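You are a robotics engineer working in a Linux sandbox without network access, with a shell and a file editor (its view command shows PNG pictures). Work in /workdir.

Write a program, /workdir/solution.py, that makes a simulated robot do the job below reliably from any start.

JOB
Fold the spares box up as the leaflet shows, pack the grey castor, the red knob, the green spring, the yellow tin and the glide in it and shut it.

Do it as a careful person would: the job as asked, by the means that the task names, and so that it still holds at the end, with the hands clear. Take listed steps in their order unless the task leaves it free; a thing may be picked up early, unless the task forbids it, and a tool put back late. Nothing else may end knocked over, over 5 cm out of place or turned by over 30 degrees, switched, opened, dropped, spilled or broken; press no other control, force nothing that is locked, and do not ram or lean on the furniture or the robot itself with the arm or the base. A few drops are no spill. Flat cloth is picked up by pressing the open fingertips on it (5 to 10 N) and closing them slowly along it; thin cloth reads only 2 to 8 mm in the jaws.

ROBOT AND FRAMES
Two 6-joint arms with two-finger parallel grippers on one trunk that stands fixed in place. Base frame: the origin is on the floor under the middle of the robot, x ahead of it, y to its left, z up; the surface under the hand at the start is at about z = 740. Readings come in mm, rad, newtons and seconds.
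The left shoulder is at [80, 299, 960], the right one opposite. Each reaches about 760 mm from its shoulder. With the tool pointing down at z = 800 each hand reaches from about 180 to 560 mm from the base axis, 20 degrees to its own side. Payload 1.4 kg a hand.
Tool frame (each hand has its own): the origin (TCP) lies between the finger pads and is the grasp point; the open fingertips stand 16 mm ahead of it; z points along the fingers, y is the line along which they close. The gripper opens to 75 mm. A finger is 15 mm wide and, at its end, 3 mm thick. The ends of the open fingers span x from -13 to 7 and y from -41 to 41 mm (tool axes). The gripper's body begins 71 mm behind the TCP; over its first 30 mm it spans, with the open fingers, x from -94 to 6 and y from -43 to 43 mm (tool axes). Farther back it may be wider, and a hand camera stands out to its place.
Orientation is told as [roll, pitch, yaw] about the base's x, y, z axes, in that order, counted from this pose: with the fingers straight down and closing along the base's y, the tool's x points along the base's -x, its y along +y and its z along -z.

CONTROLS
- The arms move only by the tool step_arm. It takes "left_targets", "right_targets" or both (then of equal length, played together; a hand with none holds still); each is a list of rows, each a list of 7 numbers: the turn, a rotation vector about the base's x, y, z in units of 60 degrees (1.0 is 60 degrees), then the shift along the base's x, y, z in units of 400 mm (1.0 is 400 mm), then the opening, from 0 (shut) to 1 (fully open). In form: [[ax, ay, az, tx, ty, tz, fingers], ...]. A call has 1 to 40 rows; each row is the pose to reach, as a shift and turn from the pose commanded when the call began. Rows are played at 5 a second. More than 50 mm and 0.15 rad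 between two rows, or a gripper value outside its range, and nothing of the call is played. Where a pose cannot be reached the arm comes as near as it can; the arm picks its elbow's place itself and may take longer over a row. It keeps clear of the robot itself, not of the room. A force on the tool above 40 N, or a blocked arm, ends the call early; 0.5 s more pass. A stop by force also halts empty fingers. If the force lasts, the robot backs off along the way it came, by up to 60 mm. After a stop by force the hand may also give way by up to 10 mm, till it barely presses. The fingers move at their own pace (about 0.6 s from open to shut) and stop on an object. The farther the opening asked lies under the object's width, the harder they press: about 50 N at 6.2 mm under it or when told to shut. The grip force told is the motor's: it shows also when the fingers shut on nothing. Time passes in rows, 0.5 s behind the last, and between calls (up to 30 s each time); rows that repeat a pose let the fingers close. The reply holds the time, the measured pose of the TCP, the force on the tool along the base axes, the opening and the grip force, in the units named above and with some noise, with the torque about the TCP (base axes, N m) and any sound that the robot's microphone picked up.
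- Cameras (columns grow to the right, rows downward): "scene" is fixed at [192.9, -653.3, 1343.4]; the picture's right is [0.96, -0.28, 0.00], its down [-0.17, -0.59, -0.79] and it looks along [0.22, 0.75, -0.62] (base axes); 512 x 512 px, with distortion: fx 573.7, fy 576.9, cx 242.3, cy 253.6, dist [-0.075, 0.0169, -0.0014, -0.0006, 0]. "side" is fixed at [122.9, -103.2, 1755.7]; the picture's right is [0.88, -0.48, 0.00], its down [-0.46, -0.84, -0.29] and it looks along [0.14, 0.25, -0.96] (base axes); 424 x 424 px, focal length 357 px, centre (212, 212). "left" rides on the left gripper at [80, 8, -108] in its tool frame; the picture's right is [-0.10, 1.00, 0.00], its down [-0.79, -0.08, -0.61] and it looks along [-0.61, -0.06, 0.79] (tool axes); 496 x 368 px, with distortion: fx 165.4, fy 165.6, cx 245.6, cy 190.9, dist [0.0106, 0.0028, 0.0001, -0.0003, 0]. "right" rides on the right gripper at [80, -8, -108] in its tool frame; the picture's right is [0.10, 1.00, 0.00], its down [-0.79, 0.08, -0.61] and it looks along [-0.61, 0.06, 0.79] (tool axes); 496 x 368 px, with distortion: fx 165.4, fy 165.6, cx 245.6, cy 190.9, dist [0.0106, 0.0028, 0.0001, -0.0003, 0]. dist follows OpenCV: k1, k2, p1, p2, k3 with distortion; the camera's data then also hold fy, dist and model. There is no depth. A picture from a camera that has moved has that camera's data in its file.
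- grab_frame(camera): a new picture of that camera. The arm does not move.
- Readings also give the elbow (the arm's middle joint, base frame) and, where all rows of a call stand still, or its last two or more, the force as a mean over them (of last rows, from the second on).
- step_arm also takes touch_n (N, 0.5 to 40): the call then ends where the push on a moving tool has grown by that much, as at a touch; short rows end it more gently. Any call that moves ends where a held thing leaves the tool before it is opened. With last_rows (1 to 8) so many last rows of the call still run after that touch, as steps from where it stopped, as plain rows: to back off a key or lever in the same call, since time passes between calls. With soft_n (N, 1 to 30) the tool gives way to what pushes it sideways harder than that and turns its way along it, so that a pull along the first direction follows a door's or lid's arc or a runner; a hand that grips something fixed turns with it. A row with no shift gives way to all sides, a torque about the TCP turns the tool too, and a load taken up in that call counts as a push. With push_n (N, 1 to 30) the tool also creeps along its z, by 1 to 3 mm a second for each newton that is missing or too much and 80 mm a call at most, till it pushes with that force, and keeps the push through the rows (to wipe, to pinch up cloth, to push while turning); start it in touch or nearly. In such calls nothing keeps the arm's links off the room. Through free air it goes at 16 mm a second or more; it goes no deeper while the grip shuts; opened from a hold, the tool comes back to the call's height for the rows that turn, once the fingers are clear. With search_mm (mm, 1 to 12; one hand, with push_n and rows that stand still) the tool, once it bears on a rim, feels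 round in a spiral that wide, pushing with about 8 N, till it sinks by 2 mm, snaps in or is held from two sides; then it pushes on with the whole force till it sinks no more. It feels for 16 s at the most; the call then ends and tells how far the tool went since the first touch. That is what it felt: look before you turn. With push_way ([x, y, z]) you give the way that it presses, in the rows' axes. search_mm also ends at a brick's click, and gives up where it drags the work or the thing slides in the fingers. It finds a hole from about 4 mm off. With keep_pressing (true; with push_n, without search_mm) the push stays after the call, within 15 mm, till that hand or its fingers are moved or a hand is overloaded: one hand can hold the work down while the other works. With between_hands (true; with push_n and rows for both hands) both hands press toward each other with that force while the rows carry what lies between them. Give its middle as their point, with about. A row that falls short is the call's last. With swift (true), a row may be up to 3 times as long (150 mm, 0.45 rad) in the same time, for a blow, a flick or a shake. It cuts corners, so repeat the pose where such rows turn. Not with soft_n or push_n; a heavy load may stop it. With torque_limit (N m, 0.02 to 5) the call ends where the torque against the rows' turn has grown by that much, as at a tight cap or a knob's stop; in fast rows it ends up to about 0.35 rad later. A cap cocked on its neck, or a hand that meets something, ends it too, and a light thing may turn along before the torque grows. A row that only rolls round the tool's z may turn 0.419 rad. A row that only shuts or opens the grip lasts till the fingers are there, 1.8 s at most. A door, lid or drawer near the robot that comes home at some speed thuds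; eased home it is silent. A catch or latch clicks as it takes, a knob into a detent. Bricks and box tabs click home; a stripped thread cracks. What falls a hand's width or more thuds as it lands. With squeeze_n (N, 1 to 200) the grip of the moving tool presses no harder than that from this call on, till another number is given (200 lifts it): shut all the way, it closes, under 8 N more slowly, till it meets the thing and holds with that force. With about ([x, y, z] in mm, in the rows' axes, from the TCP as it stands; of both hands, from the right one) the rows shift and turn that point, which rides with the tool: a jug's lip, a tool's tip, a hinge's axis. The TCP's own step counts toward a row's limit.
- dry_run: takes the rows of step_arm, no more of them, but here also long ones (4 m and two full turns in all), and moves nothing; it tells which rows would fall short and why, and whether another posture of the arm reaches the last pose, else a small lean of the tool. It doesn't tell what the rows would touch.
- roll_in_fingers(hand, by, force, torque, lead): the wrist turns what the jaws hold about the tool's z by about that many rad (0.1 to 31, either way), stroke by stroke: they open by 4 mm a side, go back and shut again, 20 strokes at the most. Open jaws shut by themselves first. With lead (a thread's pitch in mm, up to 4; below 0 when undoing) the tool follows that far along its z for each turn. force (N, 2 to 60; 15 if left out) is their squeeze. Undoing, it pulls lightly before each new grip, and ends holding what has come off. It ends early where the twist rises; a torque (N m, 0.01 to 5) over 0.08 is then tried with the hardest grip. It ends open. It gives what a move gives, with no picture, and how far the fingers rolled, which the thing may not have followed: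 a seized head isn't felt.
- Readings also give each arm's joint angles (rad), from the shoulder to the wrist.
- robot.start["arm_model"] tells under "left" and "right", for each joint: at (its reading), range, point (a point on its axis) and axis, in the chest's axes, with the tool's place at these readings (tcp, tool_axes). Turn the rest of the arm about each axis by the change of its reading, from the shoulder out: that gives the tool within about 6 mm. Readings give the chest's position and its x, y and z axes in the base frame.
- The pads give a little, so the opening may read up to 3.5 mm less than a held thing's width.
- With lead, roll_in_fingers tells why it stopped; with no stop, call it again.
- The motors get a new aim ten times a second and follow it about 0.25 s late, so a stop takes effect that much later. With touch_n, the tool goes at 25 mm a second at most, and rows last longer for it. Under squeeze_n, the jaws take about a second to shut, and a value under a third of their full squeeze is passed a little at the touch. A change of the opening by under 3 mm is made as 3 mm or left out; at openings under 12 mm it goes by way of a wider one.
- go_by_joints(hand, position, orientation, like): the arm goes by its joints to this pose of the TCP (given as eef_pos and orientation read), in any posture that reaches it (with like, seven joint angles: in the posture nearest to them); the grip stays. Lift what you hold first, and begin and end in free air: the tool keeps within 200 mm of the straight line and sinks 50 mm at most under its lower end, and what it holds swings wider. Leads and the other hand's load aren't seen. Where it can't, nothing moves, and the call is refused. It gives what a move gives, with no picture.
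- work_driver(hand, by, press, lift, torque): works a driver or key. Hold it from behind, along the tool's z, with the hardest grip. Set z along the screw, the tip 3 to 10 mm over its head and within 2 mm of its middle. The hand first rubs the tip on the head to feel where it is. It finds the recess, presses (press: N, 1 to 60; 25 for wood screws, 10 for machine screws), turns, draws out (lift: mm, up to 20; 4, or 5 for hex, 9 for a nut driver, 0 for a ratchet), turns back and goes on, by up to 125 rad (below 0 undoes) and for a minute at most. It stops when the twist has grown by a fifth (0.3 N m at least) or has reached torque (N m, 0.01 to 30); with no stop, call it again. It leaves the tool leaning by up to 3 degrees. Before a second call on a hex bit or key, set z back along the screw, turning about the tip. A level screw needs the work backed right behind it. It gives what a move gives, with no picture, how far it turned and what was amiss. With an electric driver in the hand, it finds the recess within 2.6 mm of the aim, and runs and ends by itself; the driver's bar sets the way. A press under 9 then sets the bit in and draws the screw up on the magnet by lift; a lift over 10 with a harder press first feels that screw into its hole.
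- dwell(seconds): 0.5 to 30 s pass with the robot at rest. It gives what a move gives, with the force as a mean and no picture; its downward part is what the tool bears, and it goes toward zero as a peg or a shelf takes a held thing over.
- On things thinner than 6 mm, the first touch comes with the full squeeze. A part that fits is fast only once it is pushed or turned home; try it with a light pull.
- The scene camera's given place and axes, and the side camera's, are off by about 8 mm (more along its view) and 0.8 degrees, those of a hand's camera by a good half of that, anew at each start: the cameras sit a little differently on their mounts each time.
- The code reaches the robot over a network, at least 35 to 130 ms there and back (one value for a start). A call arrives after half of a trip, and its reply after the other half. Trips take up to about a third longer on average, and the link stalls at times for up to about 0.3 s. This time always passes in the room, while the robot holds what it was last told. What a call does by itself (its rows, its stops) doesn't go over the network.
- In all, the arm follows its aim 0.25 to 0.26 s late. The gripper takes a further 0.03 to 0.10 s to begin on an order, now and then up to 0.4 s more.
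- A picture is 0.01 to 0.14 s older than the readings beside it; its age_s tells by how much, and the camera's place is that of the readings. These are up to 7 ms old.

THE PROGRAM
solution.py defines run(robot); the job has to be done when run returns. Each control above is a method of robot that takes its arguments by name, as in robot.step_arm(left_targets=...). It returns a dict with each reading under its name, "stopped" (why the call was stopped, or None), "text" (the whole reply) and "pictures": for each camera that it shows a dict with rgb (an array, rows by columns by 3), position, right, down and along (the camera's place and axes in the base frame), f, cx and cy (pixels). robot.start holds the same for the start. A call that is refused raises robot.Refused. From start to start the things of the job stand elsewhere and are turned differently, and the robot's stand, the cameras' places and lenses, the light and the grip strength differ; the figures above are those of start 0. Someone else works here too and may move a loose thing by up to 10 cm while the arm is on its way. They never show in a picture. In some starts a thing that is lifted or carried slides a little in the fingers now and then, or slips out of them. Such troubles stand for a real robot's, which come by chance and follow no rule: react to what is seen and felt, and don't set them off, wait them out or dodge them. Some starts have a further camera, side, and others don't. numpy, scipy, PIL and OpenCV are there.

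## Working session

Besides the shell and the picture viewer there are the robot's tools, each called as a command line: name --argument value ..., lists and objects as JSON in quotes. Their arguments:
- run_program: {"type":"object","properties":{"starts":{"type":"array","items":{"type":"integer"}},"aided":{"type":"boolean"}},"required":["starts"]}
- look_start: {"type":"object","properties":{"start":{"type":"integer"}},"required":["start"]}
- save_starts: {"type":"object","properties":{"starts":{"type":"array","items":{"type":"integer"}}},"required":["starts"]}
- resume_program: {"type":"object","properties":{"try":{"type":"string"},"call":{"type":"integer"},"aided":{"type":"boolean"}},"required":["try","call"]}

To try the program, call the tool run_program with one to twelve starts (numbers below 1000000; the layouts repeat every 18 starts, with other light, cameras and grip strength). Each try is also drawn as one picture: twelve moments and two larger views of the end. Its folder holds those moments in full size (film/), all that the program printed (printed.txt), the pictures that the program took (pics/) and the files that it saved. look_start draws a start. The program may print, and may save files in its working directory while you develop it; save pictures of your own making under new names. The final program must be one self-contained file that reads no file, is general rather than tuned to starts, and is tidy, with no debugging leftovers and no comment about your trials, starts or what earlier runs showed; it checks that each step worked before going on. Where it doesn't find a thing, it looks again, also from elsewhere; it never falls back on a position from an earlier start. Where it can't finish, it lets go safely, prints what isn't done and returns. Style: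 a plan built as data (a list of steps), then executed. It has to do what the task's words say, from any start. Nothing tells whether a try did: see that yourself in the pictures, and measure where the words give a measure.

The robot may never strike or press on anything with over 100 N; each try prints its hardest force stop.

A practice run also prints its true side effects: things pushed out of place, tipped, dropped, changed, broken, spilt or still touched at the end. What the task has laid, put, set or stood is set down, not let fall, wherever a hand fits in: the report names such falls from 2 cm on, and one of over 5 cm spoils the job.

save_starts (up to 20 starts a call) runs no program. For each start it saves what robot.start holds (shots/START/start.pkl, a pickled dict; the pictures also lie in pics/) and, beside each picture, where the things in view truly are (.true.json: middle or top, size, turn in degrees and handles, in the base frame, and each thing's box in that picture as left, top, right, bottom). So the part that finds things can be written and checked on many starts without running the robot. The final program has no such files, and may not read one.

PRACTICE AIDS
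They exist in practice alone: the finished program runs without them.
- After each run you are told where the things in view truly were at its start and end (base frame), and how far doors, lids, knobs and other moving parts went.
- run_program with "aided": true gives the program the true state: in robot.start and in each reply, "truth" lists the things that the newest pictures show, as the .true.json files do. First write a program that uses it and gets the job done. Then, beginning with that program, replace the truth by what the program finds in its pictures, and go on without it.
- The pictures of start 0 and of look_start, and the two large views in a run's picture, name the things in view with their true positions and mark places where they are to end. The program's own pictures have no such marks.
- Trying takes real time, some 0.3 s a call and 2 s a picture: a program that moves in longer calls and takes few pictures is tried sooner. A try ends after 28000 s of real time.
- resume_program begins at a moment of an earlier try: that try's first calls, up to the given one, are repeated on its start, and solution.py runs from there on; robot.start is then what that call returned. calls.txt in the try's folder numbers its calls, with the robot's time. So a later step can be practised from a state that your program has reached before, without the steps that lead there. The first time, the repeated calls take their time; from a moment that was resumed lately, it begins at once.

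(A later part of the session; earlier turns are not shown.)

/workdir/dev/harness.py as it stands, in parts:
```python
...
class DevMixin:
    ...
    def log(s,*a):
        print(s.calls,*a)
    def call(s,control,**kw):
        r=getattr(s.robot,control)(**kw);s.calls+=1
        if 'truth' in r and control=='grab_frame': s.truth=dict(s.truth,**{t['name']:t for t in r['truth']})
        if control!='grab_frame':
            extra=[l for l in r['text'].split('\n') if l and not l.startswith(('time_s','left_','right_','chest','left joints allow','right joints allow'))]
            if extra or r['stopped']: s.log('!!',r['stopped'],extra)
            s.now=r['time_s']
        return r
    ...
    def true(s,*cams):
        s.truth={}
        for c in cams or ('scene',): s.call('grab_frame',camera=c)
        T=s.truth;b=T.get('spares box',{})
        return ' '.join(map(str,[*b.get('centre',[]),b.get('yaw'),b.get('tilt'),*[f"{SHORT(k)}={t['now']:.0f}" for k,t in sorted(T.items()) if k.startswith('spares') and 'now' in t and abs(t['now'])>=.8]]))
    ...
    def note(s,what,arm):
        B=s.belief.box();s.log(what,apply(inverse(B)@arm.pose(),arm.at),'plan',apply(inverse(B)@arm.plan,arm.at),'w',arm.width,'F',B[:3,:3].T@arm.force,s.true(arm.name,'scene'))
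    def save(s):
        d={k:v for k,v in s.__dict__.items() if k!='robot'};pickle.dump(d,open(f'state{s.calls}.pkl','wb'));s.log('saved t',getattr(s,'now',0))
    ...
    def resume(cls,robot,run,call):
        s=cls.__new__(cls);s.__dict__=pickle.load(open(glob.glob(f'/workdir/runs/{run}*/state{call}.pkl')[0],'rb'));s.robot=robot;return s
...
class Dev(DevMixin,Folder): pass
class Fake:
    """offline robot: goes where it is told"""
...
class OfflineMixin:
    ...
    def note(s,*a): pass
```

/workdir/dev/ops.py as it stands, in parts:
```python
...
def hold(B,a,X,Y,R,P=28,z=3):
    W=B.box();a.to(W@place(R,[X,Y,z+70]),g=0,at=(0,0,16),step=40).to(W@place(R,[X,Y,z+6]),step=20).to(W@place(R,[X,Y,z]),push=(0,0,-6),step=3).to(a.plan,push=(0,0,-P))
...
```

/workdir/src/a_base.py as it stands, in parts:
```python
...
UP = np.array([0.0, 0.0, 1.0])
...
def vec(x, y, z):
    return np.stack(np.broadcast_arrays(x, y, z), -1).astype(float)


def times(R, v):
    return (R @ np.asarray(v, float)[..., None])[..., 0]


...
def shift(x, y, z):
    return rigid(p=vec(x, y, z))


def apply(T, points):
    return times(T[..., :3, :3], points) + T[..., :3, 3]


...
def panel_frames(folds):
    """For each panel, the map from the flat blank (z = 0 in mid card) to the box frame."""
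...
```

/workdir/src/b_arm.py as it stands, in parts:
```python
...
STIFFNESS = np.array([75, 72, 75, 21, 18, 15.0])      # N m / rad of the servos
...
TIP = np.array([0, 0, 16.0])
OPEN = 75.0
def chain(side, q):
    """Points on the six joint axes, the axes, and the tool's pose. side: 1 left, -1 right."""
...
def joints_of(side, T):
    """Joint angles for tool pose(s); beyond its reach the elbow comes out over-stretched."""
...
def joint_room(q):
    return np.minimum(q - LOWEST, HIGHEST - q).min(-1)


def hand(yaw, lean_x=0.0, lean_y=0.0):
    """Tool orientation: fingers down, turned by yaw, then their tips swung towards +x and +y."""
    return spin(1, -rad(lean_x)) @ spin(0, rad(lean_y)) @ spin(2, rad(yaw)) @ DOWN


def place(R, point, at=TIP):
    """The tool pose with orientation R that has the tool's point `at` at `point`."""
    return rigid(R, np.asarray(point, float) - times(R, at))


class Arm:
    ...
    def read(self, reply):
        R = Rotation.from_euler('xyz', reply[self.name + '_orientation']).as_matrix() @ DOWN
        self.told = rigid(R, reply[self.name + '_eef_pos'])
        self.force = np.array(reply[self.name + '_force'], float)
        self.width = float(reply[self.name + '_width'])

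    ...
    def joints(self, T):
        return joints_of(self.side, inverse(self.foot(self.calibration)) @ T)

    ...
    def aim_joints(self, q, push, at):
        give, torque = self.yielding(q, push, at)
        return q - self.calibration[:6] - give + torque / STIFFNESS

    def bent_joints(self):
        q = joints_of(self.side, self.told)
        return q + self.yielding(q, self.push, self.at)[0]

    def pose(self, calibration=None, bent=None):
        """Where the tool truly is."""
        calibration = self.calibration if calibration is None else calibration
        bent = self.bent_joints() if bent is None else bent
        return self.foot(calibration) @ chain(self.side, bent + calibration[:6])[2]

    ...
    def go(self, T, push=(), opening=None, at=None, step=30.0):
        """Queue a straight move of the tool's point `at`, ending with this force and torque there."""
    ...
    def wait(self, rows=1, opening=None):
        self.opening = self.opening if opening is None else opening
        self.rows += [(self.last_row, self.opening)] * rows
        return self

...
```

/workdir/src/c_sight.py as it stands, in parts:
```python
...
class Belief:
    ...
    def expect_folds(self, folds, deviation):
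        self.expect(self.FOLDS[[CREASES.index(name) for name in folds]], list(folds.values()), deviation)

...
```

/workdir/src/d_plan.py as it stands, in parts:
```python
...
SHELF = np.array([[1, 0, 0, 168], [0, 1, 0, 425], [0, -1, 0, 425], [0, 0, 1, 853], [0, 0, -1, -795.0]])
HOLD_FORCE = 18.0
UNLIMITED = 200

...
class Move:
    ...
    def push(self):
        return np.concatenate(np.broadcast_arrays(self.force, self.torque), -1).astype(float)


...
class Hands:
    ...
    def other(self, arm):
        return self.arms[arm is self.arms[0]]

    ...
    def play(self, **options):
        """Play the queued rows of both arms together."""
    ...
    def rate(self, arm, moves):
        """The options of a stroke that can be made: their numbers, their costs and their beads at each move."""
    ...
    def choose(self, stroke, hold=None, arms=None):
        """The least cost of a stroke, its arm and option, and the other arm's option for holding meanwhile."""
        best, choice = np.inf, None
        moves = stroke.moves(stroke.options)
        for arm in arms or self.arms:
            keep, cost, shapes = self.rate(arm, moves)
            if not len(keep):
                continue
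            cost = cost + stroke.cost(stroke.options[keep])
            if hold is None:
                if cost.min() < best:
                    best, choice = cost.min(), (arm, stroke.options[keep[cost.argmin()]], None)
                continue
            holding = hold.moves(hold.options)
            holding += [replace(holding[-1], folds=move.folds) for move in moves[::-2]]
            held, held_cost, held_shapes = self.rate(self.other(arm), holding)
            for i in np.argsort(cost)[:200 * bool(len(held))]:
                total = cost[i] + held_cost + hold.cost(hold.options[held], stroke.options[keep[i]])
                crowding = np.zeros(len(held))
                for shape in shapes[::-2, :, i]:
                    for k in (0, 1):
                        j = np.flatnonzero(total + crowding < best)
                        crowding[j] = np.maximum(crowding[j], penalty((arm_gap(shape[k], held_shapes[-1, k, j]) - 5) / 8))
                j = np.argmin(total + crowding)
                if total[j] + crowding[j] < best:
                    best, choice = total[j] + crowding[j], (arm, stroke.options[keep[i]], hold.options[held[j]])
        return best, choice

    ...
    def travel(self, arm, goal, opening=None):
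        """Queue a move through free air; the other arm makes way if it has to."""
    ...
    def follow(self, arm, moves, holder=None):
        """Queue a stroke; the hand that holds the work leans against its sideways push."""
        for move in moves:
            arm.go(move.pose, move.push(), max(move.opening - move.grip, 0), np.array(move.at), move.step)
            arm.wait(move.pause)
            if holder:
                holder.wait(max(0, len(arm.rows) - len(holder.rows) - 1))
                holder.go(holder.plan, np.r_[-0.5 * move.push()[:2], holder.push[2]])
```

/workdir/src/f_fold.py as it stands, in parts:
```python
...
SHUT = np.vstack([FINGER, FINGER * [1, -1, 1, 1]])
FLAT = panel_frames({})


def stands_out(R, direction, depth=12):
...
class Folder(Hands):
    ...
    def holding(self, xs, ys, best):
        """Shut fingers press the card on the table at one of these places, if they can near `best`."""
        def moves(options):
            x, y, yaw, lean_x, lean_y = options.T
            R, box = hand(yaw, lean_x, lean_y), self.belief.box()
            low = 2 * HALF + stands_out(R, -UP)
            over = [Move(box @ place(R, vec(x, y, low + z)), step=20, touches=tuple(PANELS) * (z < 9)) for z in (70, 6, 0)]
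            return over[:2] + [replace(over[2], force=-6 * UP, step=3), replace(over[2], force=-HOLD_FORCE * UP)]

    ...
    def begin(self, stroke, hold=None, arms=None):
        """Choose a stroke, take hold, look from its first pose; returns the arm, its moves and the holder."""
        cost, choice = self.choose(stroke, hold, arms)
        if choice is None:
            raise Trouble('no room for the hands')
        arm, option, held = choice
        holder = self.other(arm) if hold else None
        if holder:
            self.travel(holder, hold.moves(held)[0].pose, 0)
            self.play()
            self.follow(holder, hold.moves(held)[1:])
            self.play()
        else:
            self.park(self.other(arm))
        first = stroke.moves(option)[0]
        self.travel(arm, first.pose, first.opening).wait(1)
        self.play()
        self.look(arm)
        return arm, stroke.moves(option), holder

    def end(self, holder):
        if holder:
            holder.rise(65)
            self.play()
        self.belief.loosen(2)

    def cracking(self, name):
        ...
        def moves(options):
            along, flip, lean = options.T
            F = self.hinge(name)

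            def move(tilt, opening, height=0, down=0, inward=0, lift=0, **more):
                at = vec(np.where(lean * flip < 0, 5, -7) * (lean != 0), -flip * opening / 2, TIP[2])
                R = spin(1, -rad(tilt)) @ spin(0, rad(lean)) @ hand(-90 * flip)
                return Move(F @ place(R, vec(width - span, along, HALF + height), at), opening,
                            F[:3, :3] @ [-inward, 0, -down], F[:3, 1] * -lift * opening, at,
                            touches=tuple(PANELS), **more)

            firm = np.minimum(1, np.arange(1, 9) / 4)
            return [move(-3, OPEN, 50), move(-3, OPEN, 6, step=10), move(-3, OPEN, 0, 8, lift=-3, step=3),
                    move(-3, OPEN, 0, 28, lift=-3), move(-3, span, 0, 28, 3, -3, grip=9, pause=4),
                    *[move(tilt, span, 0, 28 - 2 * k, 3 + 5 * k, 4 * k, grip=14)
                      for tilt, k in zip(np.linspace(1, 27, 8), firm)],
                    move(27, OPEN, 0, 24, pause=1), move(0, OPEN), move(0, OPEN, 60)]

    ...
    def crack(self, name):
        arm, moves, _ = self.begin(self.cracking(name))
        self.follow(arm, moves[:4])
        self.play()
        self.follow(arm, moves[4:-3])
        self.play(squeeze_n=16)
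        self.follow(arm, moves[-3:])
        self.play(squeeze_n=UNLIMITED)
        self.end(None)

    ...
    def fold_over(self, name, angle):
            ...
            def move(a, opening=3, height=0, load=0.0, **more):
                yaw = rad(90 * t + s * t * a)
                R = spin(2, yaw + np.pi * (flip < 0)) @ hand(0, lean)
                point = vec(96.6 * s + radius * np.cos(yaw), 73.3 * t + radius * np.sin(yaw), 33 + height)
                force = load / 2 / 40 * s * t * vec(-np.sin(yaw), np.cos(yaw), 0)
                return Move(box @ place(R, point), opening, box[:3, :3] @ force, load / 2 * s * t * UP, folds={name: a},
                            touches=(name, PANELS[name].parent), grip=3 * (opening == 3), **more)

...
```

```bash
cd /workdir; python3 - <<'E'
s=open('src/b_arm.py').read()
s=s.replace('''    def bent_joints(self):''','''    def firmest(self, T, at=TIP):
        """The hardest press downwards that does not take the aim so far that the arm counts as blocked."""
        P, Z, tool = chain(self.side, self.joints(T))
        speed = np.cross(Z, apply(tool, at)[..., None, :] - P)
        give = np.sum(speed * speed[..., 2:] / STIFFNESS[:, None], -2) * 1e-3
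        return np.minimum(24, 100 / np.linalg.norm(give, axis=-1))

    def bent_joints(self):''')
open('src/b_arm.py','w').write(s)
s=open('src/d_plan.py').read()
s=s.replace("HOLD_FORCE = 18.0\n","")
s=s.replace('''        moves = stroke.moves(stroke.options)
        for arm in arms or self.arms:
            keep, cost, shapes = self.rate(arm, moves)''','''        for arm in arms or self.arms:
            moves = stroke.moves(arm, stroke.options)
            keep, cost, shapes = self.rate(arm, moves)''')
s=s.replace("hold.moves(hold.options)","hold.moves(self.other(arm), hold.options)")
open('src/d_plan.py','w').write(s)
s=open('src/f_fold.py').read()
s=s.replace("def moves(options)","def moves(arm, options)").replace("hold.moves(held)","hold.moves(holder, held)").replace("stroke.moves(option)","stroke.moves(arm, option)")
s=s.replace("replace(over[2], force=-HOLD_FORCE * UP)]","replace(over[2], force=vec(0, 0, 2 - arm.firmest(over[2].pose)))]")
s=s.replace("F[:3, :3] @ [-inward, 0, -down], F","times(F[:3, :3], vec(-inward, 0, -down)), F")
s=s.replace('''            firm = np.minimum(1, np.arange(1, 9) / 4)
''','''            firm = np.minimum(1, np.arange(1, 9) / 4)
            press = arm.firmest(move(0, OPEN).pose, move(0, OPEN).at)
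''').replace("0, 28, lift=-3), move(-3, span, 0, 28, 3","0, press, lift=-3), move(-3, span, 0, press, 3").replace("28 - 2 * k","press - k").replace("move(27, OPEN, 0, 24, pause=1)","move(27, OPEN, 0, press - 4, pause=1)")
s=s.replace('''        self.play(squeeze_n=16)
''','''        self.play(squeeze_n=15)
        self.note('cracked', arm)
''')
open('src/f_fold.py','w').write(s)
E
cat > solution.py <<'E'
import sys; sys.path.insert(0,'/workdir/dev')
from harness import *
def run(robot):
    J=Dev.resume(robot,'020',11)
    for n in ('right side','left side'):
        J.crack(n);J.belief.expect_folds({n:12},4);J.log('cracked',J.true('left','right','scene'));J.save()
        J.fold_over(n,170);J.log('folded',J.true('left','right','scene'));J.save()
E
```

```text
(no output)
```

resume_program --try "020_start4" --call 11 --aided true

```text
start 4: the program crashed; ended at 24 s after 4 calls; force stops 0; side effects: spares pack is still touched; picture: runs/023_start4/film.png
truly, at the start (base frame, mm): spares box middle [380.0, -38.0, 741.0], turned 2.0 degrees; grey castor middle [300.0, -300.0, 760.0], turned -85.0 degrees; spares box inside top [380.0, -37.0, 743.0], turned 2.0 degrees; red knob middle [263.0, -222.0, 756.0], turned -17.0 degrees; green spring middle [606.0, -134.0, 753.0], turned 162.0 degrees; yellow tin middle [490.0, 369.0, 751.0], turned 37.0 degrees; glide middle [667.0, 225.0, 760.0], turned 63.0 degrees; spares box wall top middle [386.0, -171.0, 741.0], turned to -0.0 degrees (shut 90.0, open 0.0); spares box front wall middle [384.0, -142.0, 741.0], turned to -0.0 degrees (shut 90.0, open 0.0); spares box inner wall middle [387.0, -201.0, 741.0], turned to -0.0 degrees (shut 90.0, open 0.0); spares box left front ear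 middle [262.0, -146.0, 741.0], turned to -0.0 degrees (shut 90.0, open 0.0); grey castor wheels middle [277.0, -302.0, 760.0], turned to -0.0 degrees (shut 0.0, open 360.0); spares box right front ear middle [507.0, -136.0, 741.0], turned to -0.0 degrees (shut 90.0, open 0.0); spares box left side middle [257.0, -43.0, 741.0], turned to 0.0 degrees (shut 90.0, open 0.0); spares box left lid wing middle [260.0, 162.0, 741.0], turned to 0.0 degrees (shut 90.0, open 0.0); spares box lid middle [373.0, 163.0, 741.0], turned to 0.0 degrees (shut 90.0, open 0.0)
truly, at the end (base frame, mm): spares box middle [380.0, -38.0, 741.0], turned 2.0 degrees; grey castor middle [300.0, -300.0, 760.0], turned -85.0 degrees; spares box inside top [380.0, -37.0, 743.0], turned 2.0 degrees; red knob middle [263.0, -222.0, 756.0], turned -17.0 degrees; green spring middle [606.0, -134.0, 753.0], turned 162.0 degrees; yellow tin middle [490.0, 369.0, 751.0], turned 37.0 degrees; glide middle [667.0, 225.0, 760.0], turned 63.0 degrees; spares box right side middle [503.0, -34.0, 748.0], turned to 13.2 degrees (shut 90.0, open 0.0); spares box right back ear middle [499.0, 69.0, 748.0], turned to 0.1 degrees (shut 90.0, open 0.0); spares box right front ear middle [506.0, -136.0, 748.0], turned to 0.0 degrees (shut 90.0, open 0.0); spares box back wall middle [376.0, 65.0, 742.0], turned to 0.0 degrees (shut 90.0, open 0.0); spares box front wall middle [384.0, -142.0, 742.0], turned to 0.1 degrees (shut 90.0, open 0.0); spares box wall top middle [385.0, -171.0, 742.0], turned to -0.0 degrees (shut 90.0, open 0.0); spares box inner wall middle [386.0, -201.0, 742.0], turned to -0.0 degrees (shut 90.0, open 0.0); spares box right lid wing middle [485.0, 170.0, 742.0], turned to 0.0 degrees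 (shut 90.0, open 0.0); spares box lid flap middle [369.0, 256.0, 741.0], turned to -0.0 degrees (shut 90.0, open 0.0)
truly, parts that move: spares box wall top turns from 90 (shut) to 0 (open) degrees: -0 at the start, -0 to -0 on the way, -0 at the end; spares box front wall turns from 90 (shut) to 0 (open) degrees: -0 at the start, -0 to 0.1 on the way, 0.1 at the end; spares box inner wall turns from 90 (shut) to 0 (open) degrees: -0 at the start, -0 to -0 on the way, -0 at the end; spares box left front ear turns from 90 (shut) to 0 (open) degrees: -0 at the start, -0 to -0 on the way, -0 at the end; grey castor wheels turns from 0 (shut) to 360 (open) degrees: -0 at the start, -0 to -0 on the way, -0 at the end; spares box right front ear turns from 90 (shut) to 0 (open) degrees: -0 at the start, -0 to -0 on the way, 0 at the end; spares box left side turns from 90 (shut) to 0 (open) degrees: 0 at the start, 0 to 0 on the way, 0 at the end; spares box left lid wing turns from 90 (shut) to 0 (open) degrees: 0 at the start, 0 to 0 on the way, 0 at the end
11 choose 0.29 ('right', array([0., 1., 0.]), None) 0.1s
15 !! stopped in row 13 (right hand): the arm was blocked (hand on something outside); the commanded pose is now the measured one ['stops so far: 1', 'stopped in row 13 (right hand): the arm was blocked (hand on something outside); the commanded pose is now the measured one']
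Traceback (most recent call last):
  File "solution.py", line 6, in run
    J.crack(n);J.belief.expect_folds({n:12},4);J.log('cracked',J.true('left','right','scene'));J.save()
    ~~~~~~~^^^
  File "/workdir/src/f_fold.py", line 114, in crack
    self.play(squeeze_n=15)
    ~~~~~~~~~^^^^^^^^^^^^^^
  File "/workdir/src/d_plan.py", line 89, in play
    raise Trouble(f'a move was cut short: {reply["stopped"] or "out of reach"}')
a_base.Trouble: a move was cut short: stopped in row 13 (right hand): the arm was blocked (hand on something outside); the commanded pose is now the measured one
```

```bash
cd /workdir; cat > solution.py <<'E'
import sys; sys.path.insert(0,'/workdir/dev')
from harness import *
def run(robot):
    J=Dev.resume(robot,'020',11);L,R=J.arms
    for p,Rr,side in (([520,-230,740],hand(0),0),([430,-220,740],hand(90),0),([560,-400,740],hand(0,25),0),([400,-180,740],hand(0),1)):
        T=place(Rr,p);J.travel(R,shift(0,0,50)@T,0);R.go(T,step=8);J.play()
        P=float(R.firmest(T));last=''
        try:
            for k in range(30):
                f=P-3+k if not side else 20
                R.go(T,[0,0,-f] if not side else [0,k,-f]).wait(2);J.play()
                last=f"{k} f={f:.1f} F={R.force} err={R.aim[:3,3]-R.told[:3,3]} {gap(R.aim,R.told)[0]:.0f} ang={gap(R.aim,R.told)[1]:.3f} q={1000*(joints_of(R.side,R.aim)-joints_of(R.side,R.told))} tip={apply(R.pose(),TIP)}"
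                if side and k>14: break
        except Trouble as e: print(e)
        print(P,last);R.go(shift(0,0,60)@T);J.play()
E
```

```text
(no output)
```

resume_program --try "020_start4" --call 11

```text
start 4: the program ran to its end; ended at 87 s after 47 calls; force stops 0; side effects: none; picture: runs/024_start4/film.png
truly, at the start (base frame, mm): spares box middle [380.0, -38.0, 741.0], turned 2.0 degrees; grey castor middle [300.0, -300.0, 760.0], turned -85.0 degrees; spares box inside top [380.0, -37.0, 743.0], turned 2.0 degrees; red knob middle [263.0, -222.0, 756.0], turned -17.0 degrees; green spring middle [606.0, -134.0, 753.0], turned 162.0 degrees; yellow tin middle [490.0, 369.0, 751.0], turned 37.0 degrees; glide middle [667.0, 225.0, 760.0], turned 63.0 degrees; spares box wall top middle [386.0, -171.0, 741.0], turned to -0.0 degrees (shut 90.0, open 0.0); spares box front wall middle [384.0, -142.0, 741.0], turned to -0.0 degrees (shut 90.0, open 0.0); spares box inner wall middle [387.0, -201.0, 741.0], turned to -0.0 degrees (shut 90.0, open 0.0); spares box left front ear middle [262.0, -146.0, 741.0], turned to -0.0 degrees (shut 90.0, open 0.0); grey castor wheels middle [277.0, -302.0, 760.0], turned to -0.0 degrees (shut 0.0, open 360.0); spares box right front ear middle [507.0, -136.0, 741.0], turned to -0.0 degrees (shut 90.0, open 0.0); spares box left side middle [257.0, -43.0, 741.0], turned to 0.0 degrees (shut 90.0, open 0.0); spares box left lid wing middle [260.0, 162.0, 741.0], turned to 0.0 degrees (shut 90.0, open 0.0); spares box lid middle [373.0, 163.0, 741.0], turned to 0.0 degrees (shut 90.0, open 0.0)
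truly, at the end (base frame, mm): spares box middle [380.0, -36.0, 742.0], turned 2.0 degrees; grey castor middle [300.0, -300.0, 760.0], turned -85.0 degrees; spares box inside top [380.0, -35.0, 743.0], turned 2.0 degrees; red knob middle [263.0, -222.0, 756.0], turned -17.0 degrees; green spring middle [606.0, -134.0, 753.0], turned 162.0 degrees; yellow tin middle [490.0, 369.0, 751.0], turned 37.0 degrees; glide middle [667.0, 225.0, 760.0], turned 63.0 degrees; spares box wall top middle [385.0, -169.0, 742.0], turned to -0.7 degrees (shut 90.0, open 0.0); spares box inner wall middle [386.0, -199.0, 742.0], turned to 0.8 degrees (shut 90.0, open 0.0); spares box front wall middle [384.0, -140.0, 742.0], turned to -0.1 degrees (shut 90.0, open 0.0); spares box right front ear middle [507.0, -134.0, 742.0], turned to 0.0 degrees (shut 90.0, open 0.0); spares box left front ear middle [261.0, -144.0, 742.0], turned to -0.0 degrees (shut 90.0, open 0.0); grey castor wheels middle [277.0, -302.0, 760.0], turned to -0.0 degrees (shut 0.0, open 360.0); spares box right side middle [503.0, -31.0, 742.0], turned to 0.0 degrees (shut 90.0, open 0.0); spares box left side middle [257.0, -41.0, 742.0], turned to -0.0 degrees (shut 90.0, open 0.0); spares box lid flap middle [368.0, 258.0, 741.0], turned to -0.0 degrees (shut 90.0, open 0.0)
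truly, parts that move: spares box wall top turns from 90 (shut) to 0 (open) degrees: -0 at the start, -0.7 to -0 on the way, -0.7 at the end; spares box front wall turns from 90 (shut) to 0 (open) degrees: -0 at the start, -0.1 to -0 on the way, -0.1 at the end; spares box inner wall turns from 90 (shut) to 0 (open) degrees: -0 at the start, -0 to 0.9 on the way, 0.8 at the end; spares box left front ear turns from 90 (shut) to 0 (open) degrees: -0 at the start, -0 to -0 on the way, -0 at the end; grey castor wheels turns from 0 (shut) to 360 (open) degrees: -0 at the start, -0 to -0 on the way, -0 at the end; spares box right front ear turns from 90 (shut) to 0 (open) degrees: -0 at the start, -0 to -0 on the way, 0 at the end; spares box left side turns from 90 (shut) to 0 (open) degrees: 0 at the start, 0 to 0 on the way, -0 at the end; spares box left lid wing turns from 90 (shut) to 0 (open) degrees: 0 at the start, 0 to 0 on the way, -0 at the end
 ang=0.163 q=[  3.6 178.9  71.  -86.7   2.    5.6] tip=[ 514.1 -231.8  743.2]
20 !! None ['stops so far: 1']
21 !! None ['stops so far: 1']
22 !! None ['stops so far: 1']
23 !! None ['stops so far: 1']
24 !! None ['stops so far: 1']
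25 !! None ['stops so far: 1']
26 !! None ['stops so far: 1']
27 !! None ['stops so far: 1']
28 !! None ['stops so far: 1']
29 !! stopped in row 3 (right hand): the arm was blocked (hand on something outside); the commanded pose is now the measured one ['stops so far: 2', 'stopped in row 3 (right hand): the arm was blocked (hand on something outside); the commanded pose is now the measured one']
a move was cut short: stopped in row 3 (right hand): the arm was blocked (hand on something outside); the commanded pose is now the measured one
24.0 6 f=27.0 F=[-0.7  2.3 39. ] err=[-55.5  -6.9 -65.2] 86 ang=0.188 q=[-10.2 146.8  83.8 -68.1 -93.9 -14.1] tip=[ 425.7 -221.3  745. ]
30 !! None ['stops so far: 2']
31 !! None ['stops so far: 2']
32 !! None ['stops so far: 2']
33 !! None ['stops so far: 2']
34 !! None ['stops so far: 2']
35 !! None ['stops so far: 2']
36 !! None ['stops so far: 2']
37 !! None ['stops so far: 2']
38 !! None ['stops so far: 2']
39 !! stopped in row 3 (right hand): the arm was blocked (hand on something outside); the commanded pose is now the measured one ['stops so far: 3', 'stopped in row 3 (right hand): the arm was blocked (hand on something outside); the commanded pose is now the measured one']
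a move was cut short: stopped in row 3 (right hand): the arm was blocked (hand on something outside); the commanded pose is now the measured one
16.92747109652978 6 f=19.9 F=[-6.3  1.4 30.4] err=[-81.5  11.5 -84.8] 118 ang=0.297 q=[ -2.4 170.8  44.5  81.3  25.5  -5.2] tip=[ 558.9 -395.3  743.9]
40 !! None ['stops so far: 3']
41 !! None ['stops so far: 3']
42 !! None ['stops so far: 3']
43 !! None ['stops so far: 3']
44 !! None ['stops so far: 3']
45 !! None ['stops so far: 3']
46 !! None ['stops so far: 3']
47 !! None ['stops so far: 3']
48 !! None ['stops so far: 3']
49 !! None ['stops so far: 3']
50 !! None ['stops so far: 3']
51 !! None ['stops so far: 3']
52 !! None ['stops so far: 3']
53 !! None ['stops so far: 3']
54 !! None ['stops so far: 3']
55 !! None ['stops so far: 3']
56 !! None ['stops so far: 3']
57 !! None ['stops so far: 3']
24.0 15 f=20.0 F=[  3.4 -12.7  28.4] err=[-14.3  42.8 -45.3] 64 ang=0.148 q=[  55.5   88.9   56.3 -189.2 -145.    37.8] tip=[ 390.3 -180.6  748.2]
58 !! None ['stops so far: 3']
```

```bash
cd /workdir; grep -v '!!' runs/024_start4/printed.txt; python3 - <<'E'
s=open('/workdir/dev/harness.py').read()
s=s.replace("'left joints allow','right joints allow'))]","'left joints allow','right joints allow','stops so far'))]")
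open('/workdir/dev/harness.py','w').write(s)
E
```

```text
a move was cut short: stopped in row 3 (right hand): the arm was blocked (hand on something outside); the commanded pose is now the measured one
24.0 5 f=26.0 F=[-0.2 -1.1 30.3] err=[-48.4  -5.7 -91.8] 104 ang=0.163 q=[  3.6 178.9  71.  -86.7   2.    5.6] tip=[ 514.1 -231.8  743.2]
a move was cut short: stopped in row 3 (right hand): the arm was blocked (hand on something outside); the commanded pose is now the measured one
24.0 6 f=27.0 F=[-0.7  2.3 39. ] err=[-55.5  -6.9 -65.2] 86 ang=0.188 q=[-10.2 146.8  83.8 -68.1 -93.9 -14.1] tip=[ 425.7 -221.3  745. ]
a move was cut short: stopped in row 3 (right hand): the arm was blocked (hand on something outside); the commanded pose is now the measured one
16.92747109652978 6 f=19.9 F=[-6.3  1.4 30.4] err=[-81.5  11.5 -84.8] 118 ang=0.297 q=[ -2.4 170.8  44.5  81.3  25.5  -5.2] tip=[ 558.9 -395.3  743.9]
24.0 15 f=20.0 F=[  3.4 -12.7  28.4] err=[-14.3  42.8 -45.3] 64 ang=0.148 q=[  55.5   88.9   56.3 -189.2 -145.    37.8] tip=[ 390.3 -180.6  748.2]
```

```bash
cd /workdir; python3 - <<'E'
s=open('src/b_arm.py').read()
i=s.index('    def firmest');j=s.index('    def bent_joints')
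s=s[:i]+s[j:]
open('src/b_arm.py','w').write(s)
s=open('src/f_fold.py').read()
s=s.replace("force=vec(0, 0, 2 - arm.firmest(over[2].pose)))]","force=-PRESS * UP)]")
s=s.replace("            press = arm.firmest(move(0, OPEN).pose, move(0, OPEN).at)\n","")
s=s.replace("0, press, lift=-3), move(-3, span, 0, press, 3","0, PRESS, lift=-3), move(-3, span, 0, PRESS, 3").replace("press - k","PRESS - k").replace("press - 4, pause=1","PRESS - 4, pause=1")
s=s.replace("FLAT = panel_frames({})\n","FLAT = panel_frames({})\nPRESS = 17.0  # N asked of a finger that pins the card, before it is trimmed by the reading\n")
s=s.replace('''            self.follow(holder, hold.moves(holder, held)[1:])
            self.play()
''','''            self.follow(holder, hold.moves(holder, held)[1:])
            self.play()
            holder.go(holder.plan, holder.push[:3] + self.trim(holder))
''')
s=s.replace('''    def end(self''','''    @staticmethod
    def trim(arm):
        """What to add to a press so that it is firm, yet short of what stops the arm."""
        return -np.clip(25 - np.linalg.norm(arm.force), -5, 5) * UP

    def end(self''')
s=s.replace('''        self.follow(arm, moves[4:-3])
''','''        self.note('pressed', arm)
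        self.follow(arm, [replace(move, force=move.force + self.trim(arm)) for move in moves[4:-3]])
''')
s=s.replace("def moves(arm, options)","def moves(options)").replace("hold.moves(holder, held)","hold.moves(held)").replace("stroke.moves(arm, option)","stroke.moves(option)")
open('src/f_fold.py','w').write(s)
s=open('src/d_plan.py').read()
s=s.replace('''        for arm in arms or self.arms:
            moves = stroke.moves(arm, stroke.options)
''','''        moves = stroke.moves(stroke.options)
        for arm in arms or self.arms:
''').replace("hold.moves(self.other(arm), hold.options)","hold.moves(hold.options)").replace("-0.5 * move.push()","-0.45 * move.push()")
open('src/d_plan.py','w').write(s)
E
cat > solution.py <<'E'
import sys; sys.path.insert(0,'/workdir/dev')
from harness import *
def run(robot):
    J=Dev.resume(robot,'020',11)
    for n in ('right side','left side'):
        J.crack(n);J.belief.expect_folds({n:12},4);J.log('cracked',J.true('left','right','scene'));J.save()
        J.fold_over(n,170);J.log('folded',J.true('left','right','scene'));J.save()
E
```

```text
(no output)
```

resume_program --try "020_start4" --call 11 --aided true

```text
start 4: the program crashed; ended at 24 s after 6 calls; force stops 0; side effects: spares pack is still touched; picture: runs/025_start4/film.png
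truly, at the start (base frame, mm): spares box middle [380.0, -38.0, 741.0], turned 2.0 degrees; grey castor middle [300.0, -300.0, 760.0], turned -85.0 degrees; spares box inside top [380.0, -37.0, 743.0], turned 2.0 degrees; red knob middle [263.0, -222.0, 756.0], turned -17.0 degrees; green spring middle [606.0, -134.0, 753.0], turned 162.0 degrees; yellow tin middle [490.0, 369.0, 751.0], turned 37.0 degrees; glide middle [667.0, 225.0, 760.0], turned 63.0 degrees; spares box wall top middle [386.0, -171.0, 741.0], turned to -0.0 degrees (shut 90.0, open 0.0); spares box front wall middle [384.0, -142.0, 741.0], turned to -0.0 degrees (shut 90.0, open 0.0); spares box inner wall middle [387.0, -201.0, 741.0], turned to -0.0 degrees (shut 90.0, open 0.0); spares box left front ear middle [262.0, -146.0, 741.0], turned to -0.0 degrees (shut 90.0, open 0.0); grey castor wheels middle [277.0, -302.0, 760.0], turned to -0.0 degrees (shut 0.0, open 360.0); spares box right front ear middle [507.0, -136.0, 741.0], turned to -0.0 degrees (shut 90.0, open 0.0); spares box left side middle [257.0, -43.0, 741.0], turned to 0.0 degrees (shut 90.0, open 0.0); spares box left lid wing middle [260.0, 162.0, 741.0], turned to 0.0 degrees (shut 90.0, open 0.0); spares box lid middle [373.0, 163.0, 741.0], turned to 0.0 degrees (shut 90.0, open 0.0)
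truly, at the end (base frame, mm): spares box middle [380.0, -38.0, 741.0], turned 2.0 degrees; grey castor middle [300.0, -300.0, 760.0], turned -85.0 degrees; spares box inside top [380.0, -37.0, 743.0], turned 2.0 degrees; red knob middle [263.0, -222.0, 756.0], turned -17.0 degrees; green spring middle [606.0, -134.0, 753.0], turned 162.0 degrees; yellow tin middle [490.0, 369.0, 751.0], turned 37.0 degrees; glide middle [667.0, 225.0, 760.0], turned 63.0 degrees; spares box right side middle [503.0, -34.0, 748.0], turned to 13.3 degrees (shut 90.0, open 0.0); spares box right back ear middle [499.0, 69.0, 748.0], turned to 0.1 degrees (shut 90.0, open 0.0); spares box right front ear middle [506.0, -136.0, 748.0], turned to 0.0 degrees (shut 90.0, open 0.0); spares box back wall middle [376.0, 65.0, 742.0], turned to 0.1 degrees (shut 90.0, open 0.0); spares box front wall middle [384.0, -141.0, 742.0], turned to 0.2 degrees (shut 90.0, open 0.0); spares box wall top middle [385.0, -171.0, 742.0], turned to -0.0 degrees (shut 90.0, open 0.0); spares box inner wall middle [386.0, -201.0, 742.0], turned to -0.0 degrees (shut 90.0, open 0.0); spares box right lid wing middle [485.0, 170.0, 742.0], turned to 0.0 degrees (shut 90.0, open 0.0); spares box lid flap middle [369.0, 256.0, 742.0], turned to 0.0 degrees (shut 90.0, open 0.0)
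truly, parts that move: spares box wall top turns from 90 (shut) to 0 (open) degrees: -0 at the start, -0 to -0 on the way, -0 at the end; spares box front wall turns from 90 (shut) to 0 (open) degrees: -0 at the start, -0 to 0.2 on the way, 0.2 at the end; spares box inner wall turns from 90 (shut) to 0 (open) degrees: -0 at the start, -0 to -0 on the way, -0 at the end; spares box left front ear turns from 90 (shut) to 0 (open) degrees: -0 at the start, -0 to -0 on the way, -0 at the end; grey castor wheels turns from 0 (shut) to 360 (open) degrees: -0 at the start, -0 to -0 on the way, -0 at the end; spares box right front ear turns from 90 (shut) to 0 (open) degrees: -0 at the start, -0 to -0 on the way, 0 at the end; spares box left side turns from 90 (shut) to 0 (open) degrees: 0 at the start, 0 to 0 on the way, 0 at the end; spares box left lid wing turns from 90 (shut) to 0 (open) degrees: 0 at the start, 0 to 0 on the way, 0 at the end
11 choose 0.33 ('right', array([0., 1., 0.]), None) 0.1s
16 pressed [76.8  0.2  8.8] plan [79.8 -0.   3. ] w 74.5 F [-0.8 -0.1 22.7] 380.0 -38.0 741.0 2.0 0
17 !! stopped in row 13 (right hand): the arm was blocked (hand on something outside); the commanded pose is now the measured one ['stopped in row 13 (right hand): the arm was blocked (hand on something outside); the commanded pose is now the measured one']
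Traceback (most recent call last):
  File "solution.py", line 6, in run
    J.crack(n);J.belief.expect_folds({n:12},4);J.log('cracked',J.true('left','right','scene'));J.save()
    ~~~~~~~^^^
  File "/workdir/src/f_fold.py", line 121, in crack
    self.play(squeeze_n=15)
    ~~~~~~~~~^^^^^^^^^^^^^^
  File "/workdir/src/d_plan.py", line 89, in play
    raise Trouble(f'a move was cut short: {reply["stopped"] or "out of reach"}')
a_base.Trouble: a move was cut short: stopped in row 13 (right hand): the arm was blocked (hand on something outside); the commanded pose is now the measured one
```

```bash
cd /workdir; python3 - <<'E'
s=open('src/f_fold.py').read()
s=s.replace('''        self.note('pressed', arm)
''','')
s=s.replace('''        self.play(squeeze_n=15)
        self.note('cracked', arm)
        self.follow(arm, moves[-3:])
        self.play(squeeze_n=UNLIMITED)
''','''        self.follow(arm, moves[-3:-1])
        self.play(squeeze_n=15)
        self.follow(arm, moves[-1:])
        self.play(squeeze_n=UNLIMITED)
''').replace("move(27, OPEN, 0, PRESS - 4, pause=1)","move(27, OPEN, 0, PRESS - 4)")
open('src/f_fold.py','w').write(s)
E
```

```text
(no output)
```

resume_program --try "020_start4" --call 11 --aided true

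```text
start 4: the program crashed; ended at 49 s after 13 calls; force stops 0; side effects: spares pack right side is still touched; picture: runs/026_start4/film.png
truly, at the start (base frame, mm): spares box middle [380.0, -38.0, 741.0], turned 2.0 degrees; grey castor middle [300.0, -300.0, 760.0], turned -85.0 degrees; spares box inside top [380.0, -37.0, 743.0], turned 2.0 degrees; red knob middle [263.0, -222.0, 756.0], turned -17.0 degrees; green spring middle [606.0, -134.0, 753.0], turned 162.0 degrees; yellow tin middle [490.0, 369.0, 751.0], turned 37.0 degrees; glide middle [667.0, 225.0, 760.0], turned 63.0 degrees; spares box wall top middle [386.0, -171.0, 741.0], turned to -0.0 degrees (shut 90.0, open 0.0); spares box front wall middle [384.0, -142.0, 741.0], turned to -0.0 degrees (shut 90.0, open 0.0); spares box inner wall middle [387.0, -201.0, 741.0], turned to -0.0 degrees (shut 90.0, open 0.0); spares box left front ear middle [262.0, -146.0, 741.0], turned to -0.0 degrees (shut 90.0, open 0.0); grey castor wheels middle [277.0, -302.0, 760.0], turned to -0.0 degrees (shut 0.0, open 360.0); spares box right front ear middle [507.0, -136.0, 741.0], turned to -0.0 degrees (shut 90.0, open 0.0); spares box left side middle [257.0, -43.0, 741.0], turned to 0.0 degrees (shut 90.0, open 0.0); spares box left lid wing middle [260.0, 162.0, 741.0], turned to 0.0 degrees (shut 90.0, open 0.0); spares box lid middle [373.0, 163.0, 741.0], turned to 0.0 degrees (shut 90.0, open 0.0)
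truly, at the end (base frame, mm): spares box middle [372.0, -38.0, 742.0], turned 0.0 degrees; grey castor middle [300.0, -300.0, 760.0], turned -85.0 degrees; spares box inside top [372.0, -37.0, 743.0], turned 0.0 degrees; red knob middle [262.0, -222.0, 756.0], turned -16.0 degrees; green spring middle [606.0, -134.0, 753.0], turned 162.0 degrees; yellow tin middle [490.0, 369.0, 751.0], turned 37.0 degrees; glide middle [667.0, 225.0, 760.0], turned 63.0 degrees; spares box right side middle [466.0, -38.0, 768.0], turned to 95.3 degrees (shut 90.0, open 0.0); spares box right front ear middle [467.0, -140.0, 768.0], turned to -0.8 degrees (shut 90.0, open 0.0); spares box front wall middle [372.0, -142.0, 742.0], turned to 0.0 degrees (shut 90.0, open 0.0); spares box wall top middle [373.0, -171.0, 742.0], turned to 0.0 degrees (shut 90.0, open 0.0); spares box back wall middle [371.0, 65.0, 742.0], turned to -0.0 degrees (shut 90.0, open 0.0); spares box right back ear middle [465.0, 65.0, 768.0], turned to -0.8 degrees (shut 90.0, open 0.0); spares box left side middle [248.0, -39.0, 742.0], turned to 0.0 degrees (shut 90.0, open 0.0); spares box inner wall middle [373.0, -201.0, 742.0], turned to -0.0 degrees (shut 90.0, open 0.0); spares box left front ear middle [249.0, -142.0, 742.0], turned to 0.0 degrees (shut 90.0, open 0.0)
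truly, parts that move: spares box wall top turns from 90 (shut) to 0 (open) degrees: -0 at the start, -0 to -0 on the way, 0 at the end; spares box front wall turns from 90 (shut) to 0 (open) degrees: -0 at the start, -0 to -0 on the way, 0 at the end; spares box inner wall turns from 90 (shut) to 0 (open) degrees: -0 at the start, -0 to -0 on the way, -0 at the end; spares box left front ear turns from 90 (shut) to 0 (open) degrees: -0 at the start, -0 to -0 on the way, 0 at the end; grey castor wheels turns from 0 (shut) to 360 (open) degrees: -0 at the start, -0 to -0 on the way, -0 at the end; spares box right front ear turns from 90 (shut) to 0 (open) degrees: -0 at the start, -0.8 to -0 on the way, -0.8 at the end; spares box left side turns from 90 (shut) to 0 (open) degrees: 0 at the start, 0 to 0 on the way, 0 at the end; spares box left lid wing turns from 90 (shut) to 0 (open) degrees: 0 at the start, 0 to 0 on the way, 0 at the end
11 choose 0.33 ('right', array([0., 1., 0.]), None) 0.1s
19 cracked 382.0 -38.0 741.0 2.0 0 Rside=11
19 saved t 24.9
19 choose 1.86 ('right', array([-30.6,   0. ,  12. ,  20. ]), array([  5., -30.,  45.,  20., -28.])) 1.7s
24 !! stopped in row 32 (right hand): the arm was blocked (hand on something outside); the commanded pose is now the measured one ['stopped in row 32 (right hand): the arm was blocked (hand on something outside); the commanded pose is now the measured one']
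Traceback (most recent call last):
  File "solution.py", line 7, in run
    J.fold_over(n,170);J.log('folded',J.true('left','right','scene'));J.save()
    ~~~~~~~~~~~^^^^^^^
  File "/workdir/src/f_fold.py", line 184, in fold_over
    self.play()
    ~~~~~~~~~^^
  File "/workdir/src/d_plan.py", line 89, in play
    raise Trouble(f'a move was cut short: {reply["stopped"] or "out of reach"}')
a_base.Trouble: a move was cut short: stopped in row 32 (right hand): the arm was blocked (hand on something outside); the commanded pose is now the measured one
```

```bash
cd /workdir; cat > tmp/t1.py <<'E'
import sys; sys.path.insert(0,'/workdir/dev')
from harness import *
class O(OfflineMixin,Dev):
    def play(s,**k):
        for a in s.arms: print(a.name,len(a.rows),end=' ')
        a=s.arms[1];print('err',a.last_row[:3,3]-a.plan[:3,3],1000*(joints_of(a.side,a.last_row)-a.q+a.calibration[:6]),a.push)
        return super().play(**k)
J=O.resume(Fake(),'026',19);J.fold_over('right side',170)
E
python3 tmp/t1.py; cat runs/026_start4/calls.txt | tail -7
```

```text
19 choose 1.86 ('right', array([-30.6,   0. ,  12. ,  20. ]), array([  5., -30.,  45.,  20., -28.])) 1.9s
left 16 right 0 err [ 1.7 -2.7  3.7] [ -6.1 -25.9  -9.6   5.1  -7.   -6.7] [ 0.  0.  0. -0.  0.  0.]
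left 10 right 0 err [ 1.7 -2.7  3.7] [ -6.1 -25.9  -9.6   5.1  -7.   -6.7] [ 0.  0.  0. -0.  0.  0.]
left 2 right 34 err [ 0.5  2.6 -7.8] [ 6.1 -5.7 -9.8 -7.1 -7.9  6.7] [0. 0. 0. 0. 0. 0.]
left 30 right 30 err [-50.6 -26.1 -56. ] [14.3 82.1 57.  46.4 37.  -5.5] [ -2.5  -0.1 -11.9   0.    0.    0. ]
left 7 right 7 err [ 4.5 -3.5  1.9] [ -6.1 -25.3  -9.8   2.8  -7.9  -6.7] [0. 0. 0. 0. 0. 0.]
left 8 right 0 err [ 4.5 -3.5  1.9] [ -6.1 -25.3  -9.8   2.8  -7.9  -6.7] [0. 0. 0. 0. 0. 0.]
18 25.1 s grab_frame
19 25.2 s grab_frame
20 30.9 s step_arm
21 33.5 s step_arm
22 41.0 s step_arm
23 41.2 s grab_frame
24 48.9 s step_arm
```

View /workdir/runs/026_start4/film.png

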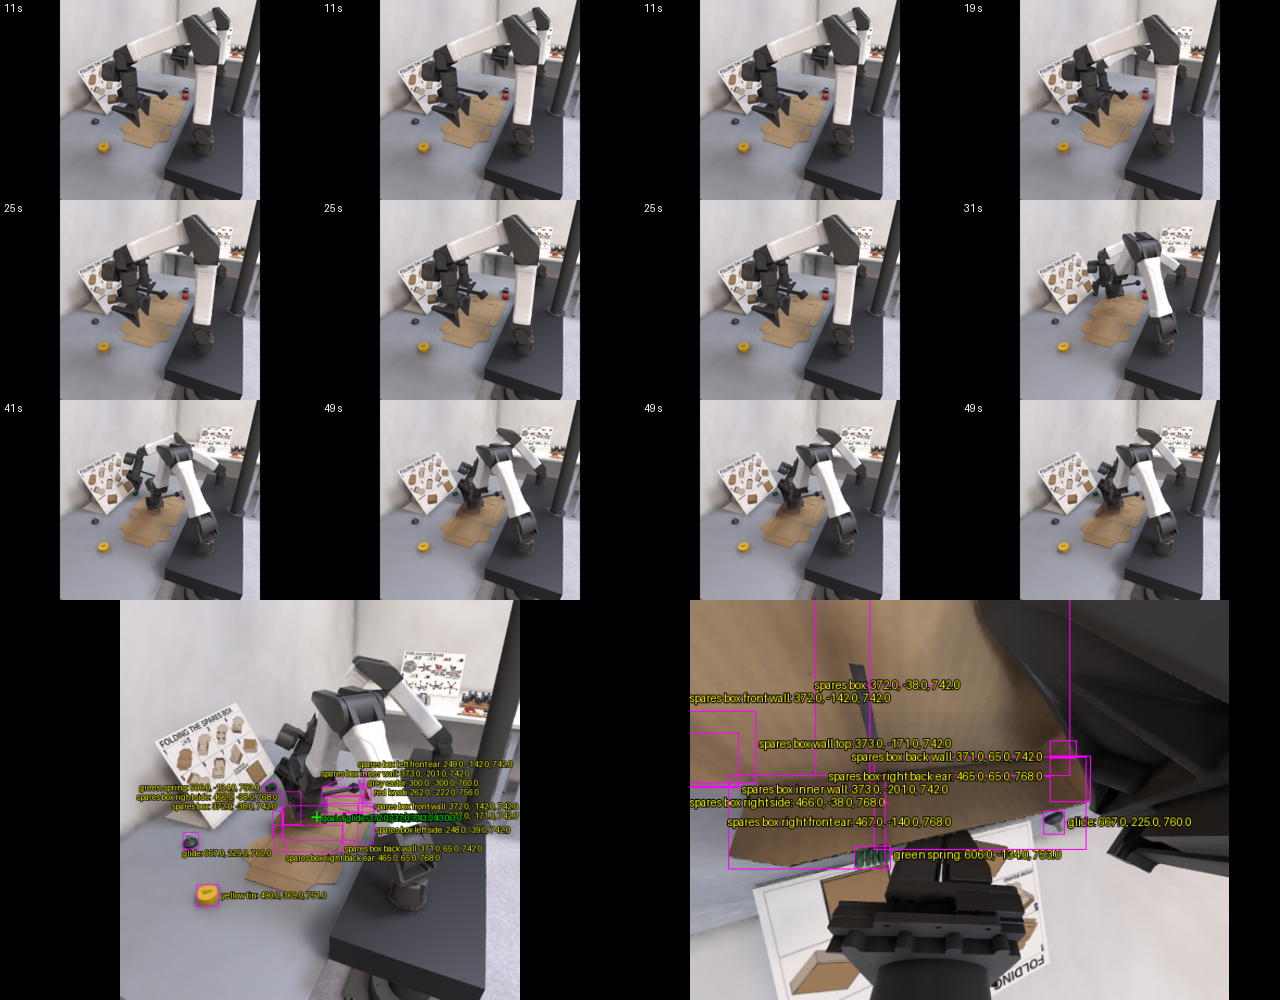

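```bash
cd /workdir; cat > solution.py <<'E'
import sys; sys.path.insert(0,'/workdir/dev')
from harness import *
def run(robot):
    J=Dev.resume(robot,'020',11);L,R=J.arms;rng=np.random.default_rng(0);D=[];J.log=lambda *a:None
    for k in range(45):
        while 1:
            T=place(hand(rng.uniform(-90,90),rng.uniform(-20,20),rng.uniform(-20,20)),[rng.uniform(400,540),rng.uniform(-380,-270),742])
            f=np.r_[rng.uniform(-.35,.35,2),-1]*rng.uniform(10,26);q=R.joints(T)
            if joint_room(q)>.15 and joint_room(R.aim_joints(q,np.r_[f,0,0,0],TIP))>.1: break
        try:
            J.travel(R,shift(0,0,30)@T,0);R.go(T,step=8).go(T,[0,0,-5]);J.play()
        except Trouble as e: print(e);continue
        R.go(T,f);A=R.last_row;told=R.told;ok=1
        try: J.play()
        except Trouble as e: ok=0 if 'blocked' in str(e) else -1
        D.append((ok,f,A,told,R.told,R.force))
        R.go(shift(0,0,30)@T)
        try: J.play()
        except Trouble as e: print(e)
    pickle.dump(D,open('D.pkl','wb'))
E
```

```text
(no output)
```

resume_program --try "020_start4" --call 11

```text
start 4: the program ran to its end; ended at 336 s after 135 calls; force stops 2, the hardest at 42 N; side effects: none; picture: runs/027_start4/film.png
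truly, at the start (base frame, mm): spares box middle [380.0, -38.0, 741.0], turned 2.0 degrees; grey castor middle [300.0, -300.0, 760.0], turned -85.0 degrees; spares box inside top [380.0, -37.0, 743.0], turned 2.0 degrees; red knob middle [263.0, -222.0, 756.0], turned -17.0 degrees; green spring middle [606.0, -134.0, 753.0], turned 162.0 degrees; yellow tin middle [490.0, 369.0, 751.0], turned 37.0 degrees; glide middle [667.0, 225.0, 760.0], turned 63.0 degrees; spares box wall top middle [386.0, -171.0, 741.0], turned to -0.0 degrees (shut 90.0, open 0.0); spares box front wall middle [384.0, -142.0, 741.0], turned to -0.0 degrees (shut 90.0, open 0.0); spares box inner wall middle [387.0, -201.0, 741.0], turned to -0.0 degrees (shut 90.0, open 0.0); spares box left front ear middle [262.0, -146.0, 741.0], turned to -0.0 degrees (shut 90.0, open 0.0); grey castor wheels middle [277.0, -302.0, 760.0], turned to -0.0 degrees (shut 0.0, open 360.0); spares box right front ear middle [507.0, -136.0, 741.0], turned to -0.0 degrees (shut 90.0, open 0.0); spares box left side middle [257.0, -43.0, 741.0], turned to 0.0 degrees (shut 90.0, open 0.0); spares box left lid wing middle [260.0, 162.0, 741.0], turned to 0.0 degrees (shut 90.0, open 0.0); spares box lid middle [373.0, 163.0, 741.0], turned to 0.0 degrees (shut 90.0, open 0.0)
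truly, at the end (base frame, mm): spares box middle [380.0, -38.0, 741.0], turned 2.0 degrees; grey castor middle [300.0, -300.0, 760.0], turned -85.0 degrees; spares box inside top [380.0, -37.0, 743.0], turned 2.0 degrees; red knob middle [263.0, -222.0, 756.0], turned -17.0 degrees; green spring middle [606.0, -134.0, 753.0], turned 162.0 degrees; yellow tin middle [490.0, 369.0, 751.0], turned 37.0 degrees; glide middle [667.0, 225.0, 760.0], turned 63.0 degrees; spares box inner wall middle [387.0, -201.0, 741.0], turned to -0.0 degrees (shut 90.0, open 0.0); spares box right front ear middle [507.0, -136.0, 741.0], turned to -0.0 degrees (shut 90.0, open 0.0); spares box wall top middle [386.0, -171.0, 741.0], turned to -0.0 degrees (shut 90.0, open 0.0); spares box front wall middle [384.0, -142.0, 741.0], turned to -0.0 degrees (shut 90.0, open 0.0); grey castor wheels middle [277.0, -302.0, 760.0], turned to -0.0 degrees (shut 0.0, open 360.0); spares box lid flap middle [369.0, 256.0, 741.0], turned to 0.0 degrees (shut 90.0, open 0.0); spares box right side middle [504.0, -34.0, 741.0], turned to 0.0 degrees (shut 90.0, open 0.0); spares box left lid wing middle [260.0, 162.0, 741.0], turned to 0.0 degrees (shut 90.0, open 0.0); spares box lid middle [373.0, 163.0, 741.0], turned to 0.0 degrees (shut 90.0, open 0.0)
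truly, parts that move: spares box wall top turns from 90 (shut) to 0 (open) degrees: -0 at the start, -0 to -0 on the way, -0 at the end; spares box front wall turns from 90 (shut) to 0 (open) degrees: -0 at the start, -0 to -0 on the way, -0 at the end; spares box inner wall turns from 90 (shut) to 0 (open) degrees: -0 at the start, -0 to -0 on the way, -0 at the end; spares box left front ear turns from 90 (shut) to 0 (open) degrees: -0 at the start, -0 to -0 on the way, -0 at the end; grey castor wheels turns from 0 (shut) to 360 (open) degrees: -0 at the start, -0 to -0 on the way, -0 at the end; spares box right front ear turns from 90 (shut) to 0 (open) degrees: -0 at the start, -0 to -0 on the way, -0 at the end; spares box left side turns from 90 (shut) to 0 (open) degrees: 0 at the start, 0 to 0 on the way, 0 at the end; spares box left lid wing turns from 90 (shut) to 0 (open) degrees: 0 at the start, 0 to 0 on the way, 0 at the end
```

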